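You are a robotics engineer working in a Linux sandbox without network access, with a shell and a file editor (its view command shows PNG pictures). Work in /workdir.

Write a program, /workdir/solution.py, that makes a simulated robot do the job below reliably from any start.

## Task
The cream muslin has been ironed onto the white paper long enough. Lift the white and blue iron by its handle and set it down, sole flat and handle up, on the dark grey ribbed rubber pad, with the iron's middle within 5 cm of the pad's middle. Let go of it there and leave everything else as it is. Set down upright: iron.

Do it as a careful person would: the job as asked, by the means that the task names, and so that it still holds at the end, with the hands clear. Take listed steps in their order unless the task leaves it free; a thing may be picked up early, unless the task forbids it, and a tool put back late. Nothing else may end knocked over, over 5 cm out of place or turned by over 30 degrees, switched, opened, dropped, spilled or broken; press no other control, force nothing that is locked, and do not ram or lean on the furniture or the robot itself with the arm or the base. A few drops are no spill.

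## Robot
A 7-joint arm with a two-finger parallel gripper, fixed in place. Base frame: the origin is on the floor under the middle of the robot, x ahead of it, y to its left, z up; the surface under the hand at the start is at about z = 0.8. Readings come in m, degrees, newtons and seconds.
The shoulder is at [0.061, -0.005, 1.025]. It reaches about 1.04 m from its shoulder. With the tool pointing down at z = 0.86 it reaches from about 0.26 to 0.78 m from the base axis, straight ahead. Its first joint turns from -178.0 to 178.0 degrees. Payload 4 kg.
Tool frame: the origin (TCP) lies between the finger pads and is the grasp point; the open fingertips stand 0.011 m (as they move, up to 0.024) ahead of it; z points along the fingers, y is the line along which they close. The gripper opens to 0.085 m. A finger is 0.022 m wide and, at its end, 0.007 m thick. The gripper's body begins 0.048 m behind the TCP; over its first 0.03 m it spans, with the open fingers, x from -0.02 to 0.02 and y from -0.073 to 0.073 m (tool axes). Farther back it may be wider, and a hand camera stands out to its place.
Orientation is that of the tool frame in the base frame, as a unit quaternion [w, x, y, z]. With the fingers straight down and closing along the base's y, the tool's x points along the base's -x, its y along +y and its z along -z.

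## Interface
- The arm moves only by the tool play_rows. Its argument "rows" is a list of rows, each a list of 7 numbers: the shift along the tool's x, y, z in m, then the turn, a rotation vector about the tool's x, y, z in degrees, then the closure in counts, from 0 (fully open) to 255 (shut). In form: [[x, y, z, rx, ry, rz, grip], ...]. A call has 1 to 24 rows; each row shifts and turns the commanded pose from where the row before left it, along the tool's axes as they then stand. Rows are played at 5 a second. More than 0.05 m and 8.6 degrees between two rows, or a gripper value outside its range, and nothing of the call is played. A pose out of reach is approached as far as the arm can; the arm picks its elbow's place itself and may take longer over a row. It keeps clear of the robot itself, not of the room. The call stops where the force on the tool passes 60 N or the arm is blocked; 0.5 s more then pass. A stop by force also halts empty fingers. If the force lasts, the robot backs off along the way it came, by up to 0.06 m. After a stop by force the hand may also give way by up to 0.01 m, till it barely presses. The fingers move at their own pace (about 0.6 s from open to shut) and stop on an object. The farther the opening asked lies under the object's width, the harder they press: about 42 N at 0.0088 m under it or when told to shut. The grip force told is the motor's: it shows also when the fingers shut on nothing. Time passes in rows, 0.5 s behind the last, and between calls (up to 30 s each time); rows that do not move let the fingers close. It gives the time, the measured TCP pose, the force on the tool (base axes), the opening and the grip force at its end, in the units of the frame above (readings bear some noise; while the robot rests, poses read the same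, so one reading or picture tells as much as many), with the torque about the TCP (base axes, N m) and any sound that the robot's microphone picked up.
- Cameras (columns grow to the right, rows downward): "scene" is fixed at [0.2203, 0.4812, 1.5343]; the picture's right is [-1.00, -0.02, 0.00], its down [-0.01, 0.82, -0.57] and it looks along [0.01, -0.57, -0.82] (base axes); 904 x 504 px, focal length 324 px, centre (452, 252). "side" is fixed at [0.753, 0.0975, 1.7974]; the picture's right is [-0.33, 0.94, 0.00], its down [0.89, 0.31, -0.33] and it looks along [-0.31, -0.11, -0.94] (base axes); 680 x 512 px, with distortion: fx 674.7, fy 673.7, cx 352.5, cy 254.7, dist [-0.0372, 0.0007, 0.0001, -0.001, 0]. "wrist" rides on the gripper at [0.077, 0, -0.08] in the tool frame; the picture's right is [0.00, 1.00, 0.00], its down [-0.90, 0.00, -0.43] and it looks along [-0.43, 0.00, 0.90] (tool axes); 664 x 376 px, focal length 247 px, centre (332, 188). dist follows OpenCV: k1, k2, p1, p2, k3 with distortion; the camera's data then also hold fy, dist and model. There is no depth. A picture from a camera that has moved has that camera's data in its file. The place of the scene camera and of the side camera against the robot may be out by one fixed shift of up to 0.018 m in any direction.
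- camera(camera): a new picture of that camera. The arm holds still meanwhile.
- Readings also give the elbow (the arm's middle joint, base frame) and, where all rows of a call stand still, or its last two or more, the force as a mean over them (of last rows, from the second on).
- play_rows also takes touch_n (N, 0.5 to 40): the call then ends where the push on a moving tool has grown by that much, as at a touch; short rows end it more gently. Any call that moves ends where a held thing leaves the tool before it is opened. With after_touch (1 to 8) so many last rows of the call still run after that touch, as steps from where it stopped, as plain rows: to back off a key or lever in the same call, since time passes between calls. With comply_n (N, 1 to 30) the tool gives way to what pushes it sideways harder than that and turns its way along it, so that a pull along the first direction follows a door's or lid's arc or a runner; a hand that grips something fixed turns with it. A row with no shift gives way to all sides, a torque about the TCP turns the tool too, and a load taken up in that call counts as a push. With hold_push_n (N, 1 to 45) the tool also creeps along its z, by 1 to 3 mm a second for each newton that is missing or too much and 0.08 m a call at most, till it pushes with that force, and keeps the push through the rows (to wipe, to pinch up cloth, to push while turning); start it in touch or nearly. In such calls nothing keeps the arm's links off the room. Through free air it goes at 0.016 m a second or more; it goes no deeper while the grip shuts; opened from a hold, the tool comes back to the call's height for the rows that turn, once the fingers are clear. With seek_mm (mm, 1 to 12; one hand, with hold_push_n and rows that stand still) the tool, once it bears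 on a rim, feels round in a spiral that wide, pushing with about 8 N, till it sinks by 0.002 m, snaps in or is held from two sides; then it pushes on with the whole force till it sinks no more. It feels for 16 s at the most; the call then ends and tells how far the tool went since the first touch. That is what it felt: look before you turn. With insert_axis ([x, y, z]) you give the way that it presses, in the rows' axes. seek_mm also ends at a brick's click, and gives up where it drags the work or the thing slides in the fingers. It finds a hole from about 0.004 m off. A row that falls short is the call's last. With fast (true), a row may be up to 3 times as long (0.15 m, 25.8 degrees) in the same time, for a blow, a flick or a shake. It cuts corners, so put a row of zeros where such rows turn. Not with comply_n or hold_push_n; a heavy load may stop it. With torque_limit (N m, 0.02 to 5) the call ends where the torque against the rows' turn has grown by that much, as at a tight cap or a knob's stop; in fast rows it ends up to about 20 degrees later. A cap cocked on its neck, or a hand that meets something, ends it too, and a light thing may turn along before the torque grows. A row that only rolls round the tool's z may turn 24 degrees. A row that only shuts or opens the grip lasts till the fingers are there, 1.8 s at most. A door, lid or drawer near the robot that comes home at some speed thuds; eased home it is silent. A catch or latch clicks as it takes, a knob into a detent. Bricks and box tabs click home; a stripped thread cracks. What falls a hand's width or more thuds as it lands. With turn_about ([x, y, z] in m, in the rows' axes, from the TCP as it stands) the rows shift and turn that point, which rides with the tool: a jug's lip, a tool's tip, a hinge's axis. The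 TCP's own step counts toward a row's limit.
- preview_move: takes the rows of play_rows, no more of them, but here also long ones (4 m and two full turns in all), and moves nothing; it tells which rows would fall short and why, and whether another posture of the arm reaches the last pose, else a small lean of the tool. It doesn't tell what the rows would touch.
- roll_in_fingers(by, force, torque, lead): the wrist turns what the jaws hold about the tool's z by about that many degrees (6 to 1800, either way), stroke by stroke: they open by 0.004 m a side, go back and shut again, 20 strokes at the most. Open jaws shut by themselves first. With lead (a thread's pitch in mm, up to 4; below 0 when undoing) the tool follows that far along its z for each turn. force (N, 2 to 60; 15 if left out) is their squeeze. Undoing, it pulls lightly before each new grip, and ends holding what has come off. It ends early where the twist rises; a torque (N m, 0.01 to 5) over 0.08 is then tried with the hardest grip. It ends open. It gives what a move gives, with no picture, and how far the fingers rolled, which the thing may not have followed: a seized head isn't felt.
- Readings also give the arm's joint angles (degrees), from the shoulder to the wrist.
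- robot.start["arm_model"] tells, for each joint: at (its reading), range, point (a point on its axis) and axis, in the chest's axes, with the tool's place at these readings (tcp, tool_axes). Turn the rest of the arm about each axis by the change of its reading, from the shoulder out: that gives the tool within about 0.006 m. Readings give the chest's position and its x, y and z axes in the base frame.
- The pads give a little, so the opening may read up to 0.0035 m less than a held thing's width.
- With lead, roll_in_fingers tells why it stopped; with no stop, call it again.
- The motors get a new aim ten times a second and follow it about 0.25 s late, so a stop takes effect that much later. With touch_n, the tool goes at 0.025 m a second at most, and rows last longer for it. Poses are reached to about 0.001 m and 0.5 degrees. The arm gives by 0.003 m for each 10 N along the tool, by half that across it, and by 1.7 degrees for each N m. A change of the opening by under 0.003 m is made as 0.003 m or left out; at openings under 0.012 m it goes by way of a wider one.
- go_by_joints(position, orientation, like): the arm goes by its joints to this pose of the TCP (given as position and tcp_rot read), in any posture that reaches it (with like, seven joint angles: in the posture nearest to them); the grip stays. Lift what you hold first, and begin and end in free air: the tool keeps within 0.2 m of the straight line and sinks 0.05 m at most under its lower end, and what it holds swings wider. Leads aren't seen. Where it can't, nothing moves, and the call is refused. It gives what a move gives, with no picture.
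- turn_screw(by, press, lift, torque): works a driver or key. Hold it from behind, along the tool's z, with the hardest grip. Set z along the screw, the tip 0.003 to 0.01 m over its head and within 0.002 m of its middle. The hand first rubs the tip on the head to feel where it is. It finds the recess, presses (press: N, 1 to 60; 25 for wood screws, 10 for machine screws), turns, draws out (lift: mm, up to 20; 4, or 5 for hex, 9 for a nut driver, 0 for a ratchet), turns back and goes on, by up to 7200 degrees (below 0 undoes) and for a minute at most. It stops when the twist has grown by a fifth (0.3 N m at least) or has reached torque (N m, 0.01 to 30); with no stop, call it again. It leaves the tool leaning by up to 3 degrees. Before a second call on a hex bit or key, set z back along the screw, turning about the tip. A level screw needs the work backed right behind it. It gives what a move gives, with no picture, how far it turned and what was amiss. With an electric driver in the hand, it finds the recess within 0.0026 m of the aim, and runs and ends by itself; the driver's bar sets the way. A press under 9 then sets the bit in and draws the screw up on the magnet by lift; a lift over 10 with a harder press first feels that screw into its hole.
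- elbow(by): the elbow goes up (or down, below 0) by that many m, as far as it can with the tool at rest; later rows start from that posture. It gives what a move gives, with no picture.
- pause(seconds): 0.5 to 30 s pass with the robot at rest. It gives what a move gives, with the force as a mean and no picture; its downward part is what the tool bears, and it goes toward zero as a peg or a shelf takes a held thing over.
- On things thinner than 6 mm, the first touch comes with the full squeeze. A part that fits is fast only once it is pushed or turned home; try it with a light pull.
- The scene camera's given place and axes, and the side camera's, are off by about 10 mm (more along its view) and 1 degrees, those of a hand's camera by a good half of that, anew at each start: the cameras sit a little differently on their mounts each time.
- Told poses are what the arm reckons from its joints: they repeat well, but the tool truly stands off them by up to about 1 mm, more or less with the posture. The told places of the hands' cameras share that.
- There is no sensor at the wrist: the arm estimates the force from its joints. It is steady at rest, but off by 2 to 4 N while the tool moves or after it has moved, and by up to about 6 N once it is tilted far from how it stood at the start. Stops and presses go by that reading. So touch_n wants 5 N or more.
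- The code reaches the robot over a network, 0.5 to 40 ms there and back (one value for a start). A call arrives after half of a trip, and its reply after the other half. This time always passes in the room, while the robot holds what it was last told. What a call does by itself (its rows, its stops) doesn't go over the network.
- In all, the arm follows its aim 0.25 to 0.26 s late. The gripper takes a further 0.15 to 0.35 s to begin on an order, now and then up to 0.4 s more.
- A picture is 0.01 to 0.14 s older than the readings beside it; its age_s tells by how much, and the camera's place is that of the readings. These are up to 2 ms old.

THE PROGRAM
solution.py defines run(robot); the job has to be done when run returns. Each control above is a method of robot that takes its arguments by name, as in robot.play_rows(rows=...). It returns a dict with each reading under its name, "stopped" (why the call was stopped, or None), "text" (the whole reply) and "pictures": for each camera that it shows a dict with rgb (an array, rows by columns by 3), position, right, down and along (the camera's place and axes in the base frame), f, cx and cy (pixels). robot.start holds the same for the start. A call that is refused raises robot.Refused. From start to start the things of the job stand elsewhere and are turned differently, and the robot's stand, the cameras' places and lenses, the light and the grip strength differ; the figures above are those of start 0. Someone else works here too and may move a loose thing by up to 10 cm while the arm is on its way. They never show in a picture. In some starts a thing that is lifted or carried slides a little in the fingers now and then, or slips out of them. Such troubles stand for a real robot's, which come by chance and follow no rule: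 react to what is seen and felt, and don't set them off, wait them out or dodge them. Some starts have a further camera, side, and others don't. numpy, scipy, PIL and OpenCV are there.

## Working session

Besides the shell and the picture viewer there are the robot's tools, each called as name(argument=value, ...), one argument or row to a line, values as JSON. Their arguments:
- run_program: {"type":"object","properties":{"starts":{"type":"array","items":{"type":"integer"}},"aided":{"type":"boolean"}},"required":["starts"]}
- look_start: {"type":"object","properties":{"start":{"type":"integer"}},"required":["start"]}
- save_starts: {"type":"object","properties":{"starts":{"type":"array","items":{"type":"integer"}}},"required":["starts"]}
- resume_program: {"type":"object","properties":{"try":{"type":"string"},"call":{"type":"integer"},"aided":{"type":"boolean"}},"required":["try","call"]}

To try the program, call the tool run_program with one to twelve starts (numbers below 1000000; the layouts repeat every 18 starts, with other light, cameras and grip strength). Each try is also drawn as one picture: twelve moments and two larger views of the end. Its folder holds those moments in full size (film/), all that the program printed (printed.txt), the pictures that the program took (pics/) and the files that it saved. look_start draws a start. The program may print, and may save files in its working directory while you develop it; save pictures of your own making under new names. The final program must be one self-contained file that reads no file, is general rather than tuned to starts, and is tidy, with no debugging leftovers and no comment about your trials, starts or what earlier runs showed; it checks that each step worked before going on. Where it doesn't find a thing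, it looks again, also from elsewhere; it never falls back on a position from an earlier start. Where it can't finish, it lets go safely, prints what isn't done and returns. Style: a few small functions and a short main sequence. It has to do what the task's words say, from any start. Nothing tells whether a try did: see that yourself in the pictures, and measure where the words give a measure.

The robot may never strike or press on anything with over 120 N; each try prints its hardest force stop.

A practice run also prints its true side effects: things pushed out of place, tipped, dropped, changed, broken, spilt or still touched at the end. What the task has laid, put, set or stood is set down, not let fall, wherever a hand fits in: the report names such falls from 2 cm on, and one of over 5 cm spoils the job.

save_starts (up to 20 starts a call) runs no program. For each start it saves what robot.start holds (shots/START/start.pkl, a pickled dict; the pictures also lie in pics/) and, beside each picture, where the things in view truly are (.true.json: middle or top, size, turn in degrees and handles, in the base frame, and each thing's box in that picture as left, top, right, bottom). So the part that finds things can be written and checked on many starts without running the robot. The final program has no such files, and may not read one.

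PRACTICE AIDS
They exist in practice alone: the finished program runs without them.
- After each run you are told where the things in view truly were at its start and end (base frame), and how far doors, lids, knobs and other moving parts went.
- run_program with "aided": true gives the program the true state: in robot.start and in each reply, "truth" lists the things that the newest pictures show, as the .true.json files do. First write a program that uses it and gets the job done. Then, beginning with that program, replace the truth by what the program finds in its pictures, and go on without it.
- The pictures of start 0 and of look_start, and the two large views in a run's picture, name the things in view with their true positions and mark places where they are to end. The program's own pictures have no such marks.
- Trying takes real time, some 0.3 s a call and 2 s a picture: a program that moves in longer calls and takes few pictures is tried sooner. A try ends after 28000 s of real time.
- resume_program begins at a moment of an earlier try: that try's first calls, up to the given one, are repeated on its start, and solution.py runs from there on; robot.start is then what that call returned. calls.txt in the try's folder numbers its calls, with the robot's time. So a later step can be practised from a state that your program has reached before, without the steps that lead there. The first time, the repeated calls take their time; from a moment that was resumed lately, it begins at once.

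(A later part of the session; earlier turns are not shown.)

```bash
cd /workdir && cp core.py solution.py && wc -l solution.py && awk 'length>100' solution.py && cat solution.py
```

```text
484 solution.py
"""Lift the iron by its handle and set it down, sole flat, on the ribbed rubber pad.

Lengths are in metres and angles in degrees. A place is [x, y, z, heading] in the base
frame. The iron's place is that of the middle of its handle, heading toward its nose.
"""
import cv2
import numpy as np
from scipy.optimize import least_squares
from scipy.spatial.transform import Rotation as Rot

TABLE_Z = 0.8
PAD_SIZE = np.array([0.30, 0.15])
PAD_Z = TABLE_Z + 0.007
PATTERN_REACH = 0.19   # takes in the pad and a rim around it, however it is turned

# The iron's shape, from the middle of its handle: x toward the nose, z up.
HANDLE_HEIGHT, HANDLE_WIDTH = 0.113, 0.030
HANDLE_Z, TANK_Z = PAD_Z + HANDLE_HEIGHT, PAD_Z + 0.053   # with the iron on the pad
MIDDLE = np.array([0.013, 0.0, -0.05])
GRIP = np.array([-0.006, 0.0, -0.009])   # over the balance point, clear of dials and buttons
STEAM_DIAL, DIAL_WIDTH = np.array([0.057, 0.0, 0.016]), 0.028
HALF_TANK = np.array([[.128, .002, -.068], [.113, .014, -.072], [.073, .035, -.069],
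                      [.041, .045, -.067], [.014, .049, -.065], [-.039, .047, -.057],
                      [-.059, .035, -.040], [-.054, .019, -.016]])
HALF_BODY = np.array([[.158, .004, -.105], [.11, .04, -.095], [.04, .062, -.095],
                      [-.13, .064, -.1], [-.105, .03, 0], [.09, .019, .014]])

# The gripper's shape in the tool frame; y counts from a finger's inner face.
FINGERTIP = np.array([[.0097, .006, .0097], [.0097, 0, .0097], [.006, 0, .011],
                      [-.007, 0, .011], [-.011, 0, .007], [-.011, 0, -.015]])
FINGER = np.array([[.012, -.002, .024], [.012, .012, .024], [-.012, -.002, .024],
                   [.015, .05, -.05], [.015, -.03, -.05]])

OPEN, SHUT = 0, 255
CLEARANCE = 0.030     # under the sole while it is carried
STAGE = 0.06          # length of carry between two checks of the hold
STAGE_TURN = 26       # turn between two such checks
TOUCH = 7             # newtons that end a careful move
LEAST_LOAD = 4        # newtons that the hand bears at least while the iron hangs in it
SLIDE_LIMIT = 0.018   # sliding in the fingers beyond which the iron is gripped anew
NEAR_ENOUGH = 0.025   # from the iron's middle to the pad's
LOOKOUTS = [[x, y, TABLE_Z + 0.36] for x, y in
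            [(0.52, 0), (0.5, -0.2), (0.5, 0.2), (0.4, 0), (0.38, -0.35), (0.38, 0.35)]]
LOOKOUT_LEAN = 20
ATTEMPTS = 12


class Setback(Exception):
    """A step did not work."""


# ---------------------------------------------------------------- geometry

def wrap(angle):
    return (angle + 180) % 360 - 180


def bearing(position):
    return np.degrees(np.arctan2(position[1], position[0]))


def mirrored(half):
    return np.vstack([half, half * [1, -1, 1]])


def placed(points, place):
    """Points of a thing that stands at this place, in the base frame."""
    return Rot.from_euler("z", place[3], degrees=True).apply(points) + place[:3]


def level_grid(reach, cell=0.004):
    """A square of level points about the origin."""
    steps = np.arange(-int(reach / cell), int(reach / cell) + 1) * cell
    x, y = np.meshgrid(steps, steps, indexing="ij")
    return np.dstack([x, y, np.zeros_like(x)])


def differs(a, b, distance, angle):
    return np.linalg.norm(a[:2] - b[:2]) > distance or abs(wrap(a[3] - b[3])) > angle


def tool_rotation(heading, lean=0.0, roll=0.0):
    """Fingers down, camera toward the heading; a lean swings the fingers that way."""
    return Rot.from_euler("ZYX", [heading, -lean, 180 + roll], degrees=True)


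def project(view, points):
    local = (points - view["position"]) @ view["axes"].T
    return view["f"] * local[..., :2] / np.maximum(local[..., 2:], 1e-3) + view["centre"]


def depth(view, point):
    return (point - view["position"]) @ view["axes"][2]


def rays(view, pixels):
    return np.c_[(pixels - view["centre"]) / view["f"], np.ones(len(pixels))] @ view["axes"]


def on_level(view, pixels, z):
    through = rays(view, pixels)
    return view["position"] + through * (z - view["position"][2]) / through[:, 2:]


# ---------------------------------------------------------------- the arm and its camera

class Hand:
    """Moves the tool to poses in the base frame and takes pictures from the wrist."""

    def __init__(self, robot):
        self.robot = robot
        self.grip = OPEN
        self.camera_shift = np.zeros(3)
        self.empty_load = 0.0
        self.read(robot.start)

    def read(self, reply):
        self.position = np.array(reply["position"])
        self.rotation = Rot.from_quat(np.roll(reply["tcp_rot"], -1))
        self.heading, pitch, roll = self.rotation.as_euler("ZYX", degrees=True)
        self.lean, self.roll = -pitch, wrap(roll - 180)
        self.opening, self.stopped = reply["opening"], reply["stopped"]
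        self.load = -reply["force"][2] - self.empty_load

    def to_base(self, points):
        return self.rotation.apply(points) + self.position

    def place(self, offset):
        """The place of a thing that heads like the hand, at this offset from the fingers."""
        return np.r_[placed(offset, np.r_[self.position, self.heading]), self.heading]

    def turn_to(self, heading):
        """The turn to a heading that keeps the wrist off its stop, which faces the base."""
        ahead = bearing(self.position)
        return wrap(heading - ahead) - wrap(self.heading - ahead)

    def move(self, position, turn=0.0, lean=0.0, step=0.03, **options):
        """Go in a straight line; tells whether the tool got there unhindered."""
        shift = np.asarray(position) - self.position
        start = np.array([self.heading, self.lean, self.roll])
        change = np.array([turn, lean - self.lean, -self.roll])
        count = int(max(np.linalg.norm(shift) / step, np.linalg.norm(change) / 6)) + 1
        path = [tool_rotation(*angles) for angles in np.linspace(start, start + change, count + 1)]
        rows = [[*a.inv().apply(shift / count).tolist(),
                 *(a.inv() * b).as_rotvec(degrees=True).tolist(), self.grip]
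                for a, b in zip(path, path[1:])]
        for first in range(0, count, 24):
            self.read(self.robot.play_rows(rows=rows[first:first + 24], **options))
            if self.stopped:
                return False
        return np.linalg.norm(self.position - position) < 0.008

    def rise(self, height, **options):
        return self.move(self.position + [0, 0, height], **options)

    def unfold(self, position, lean):
        """Go by the joints into an elbow-up posture with the wrist in the middle of its range."""
        ahead = float(bearing(position))
        self.read(self.robot.go_by_joints(
            position=position, like=[ahead, 25, 0, 65, 0, 90, 0],
            orientation=np.roll(tool_rotation(ahead, lean).as_quat(), 1).tolist()))

    def set_grip(self, grip):
        self.grip = grip
        self.read(self.robot.play_rows(rows=[[0, 0, 0, 0, 0, 0, grip]]))

    def tare(self):
        self.empty_load += self.load
        self.load = 0.0

    def look(self):
        shot = self.robot.camera(camera="wrist")["pictures"]["wrist"]
        axes = np.array([shot["right"], shot["down"], shot["along"]])
        return {"rgb": white_balanced(shot["rgb"]), "axes": axes,
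                "position": shot["position"] + self.camera_shift @ axes,
                "f": shot["f"], "centre": np.array([shot["cx"], shot["cy"]]) - 0.5}


# ---------------------------------------------------------------- seeing

def white_balanced(rgb):
    """The picture smoothed a little, with its whitest parts brought to an even light grey."""
    rgb = cv2.GaussianBlur(np.float32(rgb), (0, 0), 0.8)
    whiteness = rgb.min(axis=2)
    return rgb * 200 / (rgb[whiteness >= np.percentile(whiteness, 95)].mean(axis=0) + 1)


def camera_error(hand, view):
    """How far the camera sits off its told place, from the fingertips' edges; None if unclear."""
    points, normals = [], []
    for side in (-1, 1):
        corners = hand.to_base((FINGERTIP + [0, hand.opening / 2, 0]) * [1, side, 1])
        for a, b in zip(corners, corners[1:]):
            du, dv = project(view, b) - project(view, a)
            count = int(np.hypot(du, dv) / 3) + 1
            points += list(np.linspace(a, b, 2 * count + 1)[1::2])
            normals += [side * np.array([-dv, du]) / np.hypot(du, dv)] * count
    brightness = np.log(view["rgb"][..., 0] + 10)
    grid = np.mgrid[-15:16, -15:16, -15:16].reshape(3, -1).T * [1, 1, 2]
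    best = np.zeros(3)
    for step in (0.0015, 0.0002):
        shifts = best + grid * step
        pixels = project(view, np.array(points) - (shifts @ view["axes"])[:, None])
        outside, inside = (cv2.remap(brightness, np.float32(pixels + off * np.array(normals)),
                                     None, cv2.INTER_LINEAR) for off in (1.5, -1.5))
        contrast = np.tanh((outside - inside) / 0.4).mean(axis=1)
        best = shifts[contrast.argmax()]
    return best if contrast.max() > 0.4 else None


def tank_outline(view):
    """The outline of the iron's blue-green tank in the picture, or None."""
    red, green, blue = cv2.split(view["rgb"])
    teal = (np.minimum(green, blue) - red) / (red + green + blue + 30)
    count, labels, _, centres = cv2.connectedComponentsWithStats(np.uint8(teal > 0.09))
    votes = np.bincount(labels[(teal > 0.14) & (green > 0.65 * blue)], minlength=count)
    if votes.max() < 150:
        return None
    spots = on_level(view, centres, TANK_Z)
    belongs = (votes > 4) & (np.linalg.norm(spots - spots[votes.argmax()], axis=1) < 0.17)
    return np.float64(cv2.convexHull(cv2.findNonZero(np.uint8(belongs[labels])))[:, 0])


def find_iron(view):
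    """The iron's place, by laying the tank's shape over its outline; None if that doesn't fit."""
    outline = tank_outline(view)
    if outline is None:
        return None
    angles = np.radians(np.arange(0, 360, 10))
    directions = np.array([np.cos(angles), np.sin(angles)])
    reach = outline @ directions
    extremes = outline[reach.argmax(axis=0)]
    uncut = ((extremes > 2) & (extremes < np.array(view["rgb"].shape[1::-1]) - 3)).all(axis=1)
    if uncut.mean() < 0.4:
        return None
    mm_per_pixel = 1000 * (view["position"][2] - TANK_Z) / view["f"]

    def misfit(place):
        model = project(view, placed(mirrored(HALF_TANK), place)) @ directions
        return (model.max(axis=0) - reach.max(axis=0) - 0.5)[uncut] * mm_per_pixel

    x, y, _ = on_level(view, outline, TANK_Z).mean(axis=0)
    leeway = np.array([np.inf, np.inf, 0.025, np.inf])
    guesses = np.array([[x, y, HANDLE_Z, heading] for heading in range(0, 360, 90)])
    fit = min((least_squares(misfit, guess, bounds=(guess - leeway, guess + leeway),
                             loss="soft_l1", x_scale=[0.01, 0.01, 0.01, 5]) for guess in guesses),
              key=lambda result: result.cost)
    return np.r_[fit.x[:3], wrap(fit.x[3])] if np.abs(fit.fun).mean() < 4 else None


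def fine_detail(view):
    green = np.log(view["rgb"][..., 1] + 10)
    return np.tanh((green - cv2.GaussianBlur(green, (0, 0), 5)) / 0.1)


def dial_patch(view, iron):
    """The steam dial's looks, cut out of a picture of the iron at this place."""
    dial = placed(STEAM_DIAL, iron)
    size = round(view["f"] * DIAL_WIDTH / depth(view, dial))
    return cv2.getRectSubPix(fine_detail(view), (size, size), tuple(project(view, dial)))


def dial_shift(view, iron, patch):
    """How far the steam dial is off from where the iron's place puts it; None if it isn't seen."""
    dial, border, matches = placed(STEAM_DIAL, iron), 50, []
    detail = np.pad(fine_detail(view), border, mode="edge")
    for distance in max(depth(view, dial), 0.03) + np.arange(-0.008, 0.034, 0.002):
        size = round(view["f"] * DIAL_WIDTH / distance)
        likeness = cv2.matchTemplate(detail, cv2.resize(patch, (size, size)), cv2.TM_CCOEFF_NORMED)
        _, best, _, corner = cv2.minMaxLoc(likeness)
        ray = rays(view, np.array([corner]) - border + (size - 1) / 2)[0]
        matches.append((best, view["position"] + distance * ray - dial))
    best, shift = max(matches, key=lambda match: match[0])
    return shift if best > 0.4 else None


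def pad_evidence(hand, view, iron, cells):
    """For each cell of the table: 1 if dark grey, -1 if not, 0 if out of sight."""
    red, green, blue = cv2.split(view["rgb"])
    total = red + green + blue
    dark_grey = (red - blue < 0.03 * total) & (total < 470)
    evidence = np.float32(dark_grey) * 2 - 1
    hidden = [hand.to_base((FINGER + [0, hand.opening / 2, 0]) * [1, side, 1]) for side in (-1, 1)]
    if iron is not None:
        hidden.append(placed(mirrored(HALF_BODY), iron))
    for solid in hidden:
        cv2.fillConvexPoly(evidence, cv2.convexHull(np.int32(project(view, solid))), 0)
    return cv2.remap(evidence, np.float32(project(view, cells)), None, cv2.INTER_LINEAR)


def pad_pattern(heading):
    """Weights that reward dark grey within the pad's outline and anything else just around it."""
    local = level_grid(PATTERN_REACH) @ Rot.from_euler("z", heading, degrees=True).as_matrix()
    beyond = (np.abs(local[..., :2]) - PAD_SIZE / 2).max(axis=2)
    inside, rim = beyond < 0, (beyond > 0) & (beyond < 0.016)
    return np.float32(inside / inside.sum() - rim / rim.sum()) / 2


def find_pad(hand, view, iron, known=None):
    """The pad's place, heading away from the robot; None if too little of it is seen.

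    Near a known place a part of the pad will do, and that place stands unless another fits better.
    """
    if known is None:
        middle, radius, pull, enough = view["position"], 0.5, 0.0, 0.7
    else:
        middle, radius, pull, enough = known, 0.13, 0.7, 0.3
    cells = level_grid(radius + PATTERN_REACH)
    distance = np.linalg.norm(cells, axis=2)
    penalty = np.where(distance < radius, pull * distance, np.inf)
    cells += [middle[0], middle[1], PAD_Z]
    evidence = pad_evidence(hand, view, iron, cells)

    def scores(heading):
        return cv2.filter2D(evidence, -1, pad_pattern(heading)) - penalty

    heading = max(range(-90, 90, 10), key=lambda angle: scores(angle).max())
    heading = max(range(heading - 6, heading + 7, 2), key=lambda angle: scores(angle).max())
    best = scores(heading)
    if best.max() < enough:
        return None
    if known is not None and scores(known[3]).flat[distance.argmin()] > best.max() - 0.06:
        return known
    spot = cells[np.unravel_index(best.argmax(), best.shape)]
    return np.r_[spot, heading if abs(wrap(heading - bearing(spot))) < 90 else wrap(heading + 180)]


# ---------------------------------------------------------------- the steps

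def search(hand, find, name):
    """Look from one lookout after another until find(view) has an answer."""
    for lookout in LOOKOUTS:
        if np.linalg.norm(hand.position - lookout) > 0.01:
            hand.move(lookout, hand.turn_to(0), LOOKOUT_LEAN)
        found = find(hand.look())
        if found is not None:
            return found
    raise Setback(f"{name} could not be made out")


def get_ready(hand):
    """Take up a posture with room to turn the wrist, and learn how the camera sits on the hand."""
    hand.rise(max(0.0, TABLE_Z + 0.33 - hand.position[2]))
    for lookout in LOOKOUTS:
        try:
            hand.unfold(lookout, LOOKOUT_LEAN)
            break
        except hand.robot.Refused:
            continue
    hand.camera_shift = search(hand, lambda view: camera_error(hand, view), "the fingertips")


def inspect(hand, iron):
    """Look at the iron from right above until it is seen where it was thought to be."""
    for _ in range(5):
        hand.move(placed([0.035, 0, 0.10], iron), hand.turn_to(iron[3]), lean=10)
        view = hand.look()
        seen = find_iron(view)
        if seen is not None and not differs(seen, iron, 0.015, 6):
            return seen, view
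        iron = seen if seen is not None else search(hand, find_iron, "the iron")
    raise Setback("the iron's place stays unclear")


def offset(iron, pad):
    """The level way from the iron's middle to the pad's."""
    return (pad[:3] - placed(MIDDLE, iron))[:2]


def rests_on_pad(hand, view, iron, pad):
    """Whether the iron is seen on the pad's middle, along it and at its height; and the pad."""
    if np.linalg.norm(offset(iron, pad)) > 0.15:
        return False, pad
    seen = find_pad(hand, view, iron, pad)
    if seen is None:
        seen = search(hand, lambda other: find_pad(hand, other, iron, pad), "the pad")
    centred = np.linalg.norm(offset(iron, seen)) < NEAR_ENOUGH
    along = abs(wrap(iron[3] - seen[3])) < 15
    return centred and along and abs(iron[2] - HANDLE_Z) < 0.01, seen


def holds_handle(hand):
    return hand.grip == SHUT and abs(hand.opening - HANDLE_WIDTH) < 0.008


def take(hand, iron, view):
    """Lower the open fingers round the handle of the iron that the view shows, and shut them."""
    if not hand.move(placed(GRIP + [0, 0, 0.05], iron), hand.turn_to(iron[3])):
        raise Setback("the hand did not get over the handle")
    shift = dial_shift(hand.look(), iron, dial_patch(view, iron))
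    if shift is None or np.linalg.norm(shift) > 0.013:
        raise Setback("the iron is no longer where it was seen")
    if not hand.move(placed(GRIP, iron), step=0.005, touch_n=TOUCH):
        raise Setback("the fingers did not get round the handle")
    hand.tare()
    hand.set_grip(SHUT)
    if not holds_handle(hand):
        raise Setback("the fingers did not shut on the handle")


def carry_to(hand, spot, level, turn=0.0):
    """One stage of the carry, at whose end the iron has to hang in the fingers."""
    unhindered = hand.move(np.r_[spot, level], turn, step=0.02)
    if not holds_handle(hand) or hand.load < LEAST_LOAD:
        raise Setback("the iron does not hang in the fingers")
    if not unhindered:
        raise Setback("the carry was hindered")


def carry(hand, pad):
    """Lift the iron and carry it low to above the pad; returns the pad's place as last seen."""
    patch, sunk = dial_patch(hand.look(), hand.place(-GRIP)), 0.0
    level = max(hand.position[2], HANDLE_Z + GRIP[2]) + CLEARANCE
    carry_to(hand, hand.position[:2], level)
    for _ in range(30):
        view = hand.look()
        shift = dial_shift(view, hand.place(-GRIP), patch)
        sunk = sunk if shift is None else max(-shift[2], 0.0)
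        held = hand.place(-GRIP - [0, 0, sunk])
        seen = find_pad(hand, view, held, pad)
        pad = pad if seen is None else seen
        way, askew = offset(held, pad), hand.turn_to(pad[3])
        distance = np.linalg.norm(way)
        if distance < 0.008 and abs(askew) < 3:
            return pad
        if sunk > SLIDE_LIMIT and distance > STAGE:
            raise Setback("the iron slides in the fingers and needs a new grip")
        # The iron is turned along the pad before it comes near the things around the pad.
        turn = np.clip(askew, -STAGE_TURN, STAGE_TURN)
        room = distance if abs(askew - turn) < 20 else max(distance - 0.2, 0.0)
        spot = hand.position[:2] + way * min(STAGE, room) / max(distance, 1e-6)
        carry_to(hand, spot, level + sunk, turn)
    raise Setback("the iron did not get to the pad")


def set_down(hand):
    """Lower the iron until it touches, then ease on until the hand bears none of its weight."""
    lowest = TABLE_Z + HANDLE_HEIGHT + GRIP[2] - 0.004
    if hand.load > LEAST_LOAD:
        hand.rise(lowest - hand.position[2], step=0.004, touch_n=TOUCH)
    for _ in range(20):
        if hand.load < 1.5 or hand.position[2] < lowest:
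            return
        hand.rise(-0.002)


def let_go(hand):
    """Set down what is held, open the fingers and draw them straight up, clear of the iron."""
    if hand.grip == SHUT:
        if hand.opening > 0.01:
            set_down(hand)
        hand.set_grip(OPEN)
    if hand.position[2] < TABLE_Z + 0.2:
        hand.rise(TABLE_Z + 0.21 - hand.position[2], step=0.02)


def move_iron_to_pad(hand):
    get_ready(hand)
    pad = search(hand, lambda view: find_pad(hand, view, find_iron(view)), "the pad")
    iron = search(hand, find_iron, "the iron")
    for _ in range(ATTEMPTS):
        iron, view = inspect(hand, iron)
        done, pad = rests_on_pad(hand, view, iron, pad)
        if done:
            return
        try:
            take(hand, iron, view)
            pad = carry(hand, pad)
        except Setback as setback:
            print(f"Starting over: {setback}.")
        let_go(hand)
        iron = np.r_[hand.place(-GRIP)[:2], HANDLE_Z, hand.heading]
    raise Setback("no attempt left it there")


def run(robot):
    hand = Hand(robot)
    try:
        move_iron_to_pad(hand)
        print("The iron stands on the pad.")
    except (Setback, robot.Refused) as trouble:
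        let_go(hand)
        print(f"Not done: the iron is not known to stand on the pad, as {trouble}.")
    hand.move(LOOKOUTS[0], hand.turn_to(0), LOOKOUT_LEAN)
```

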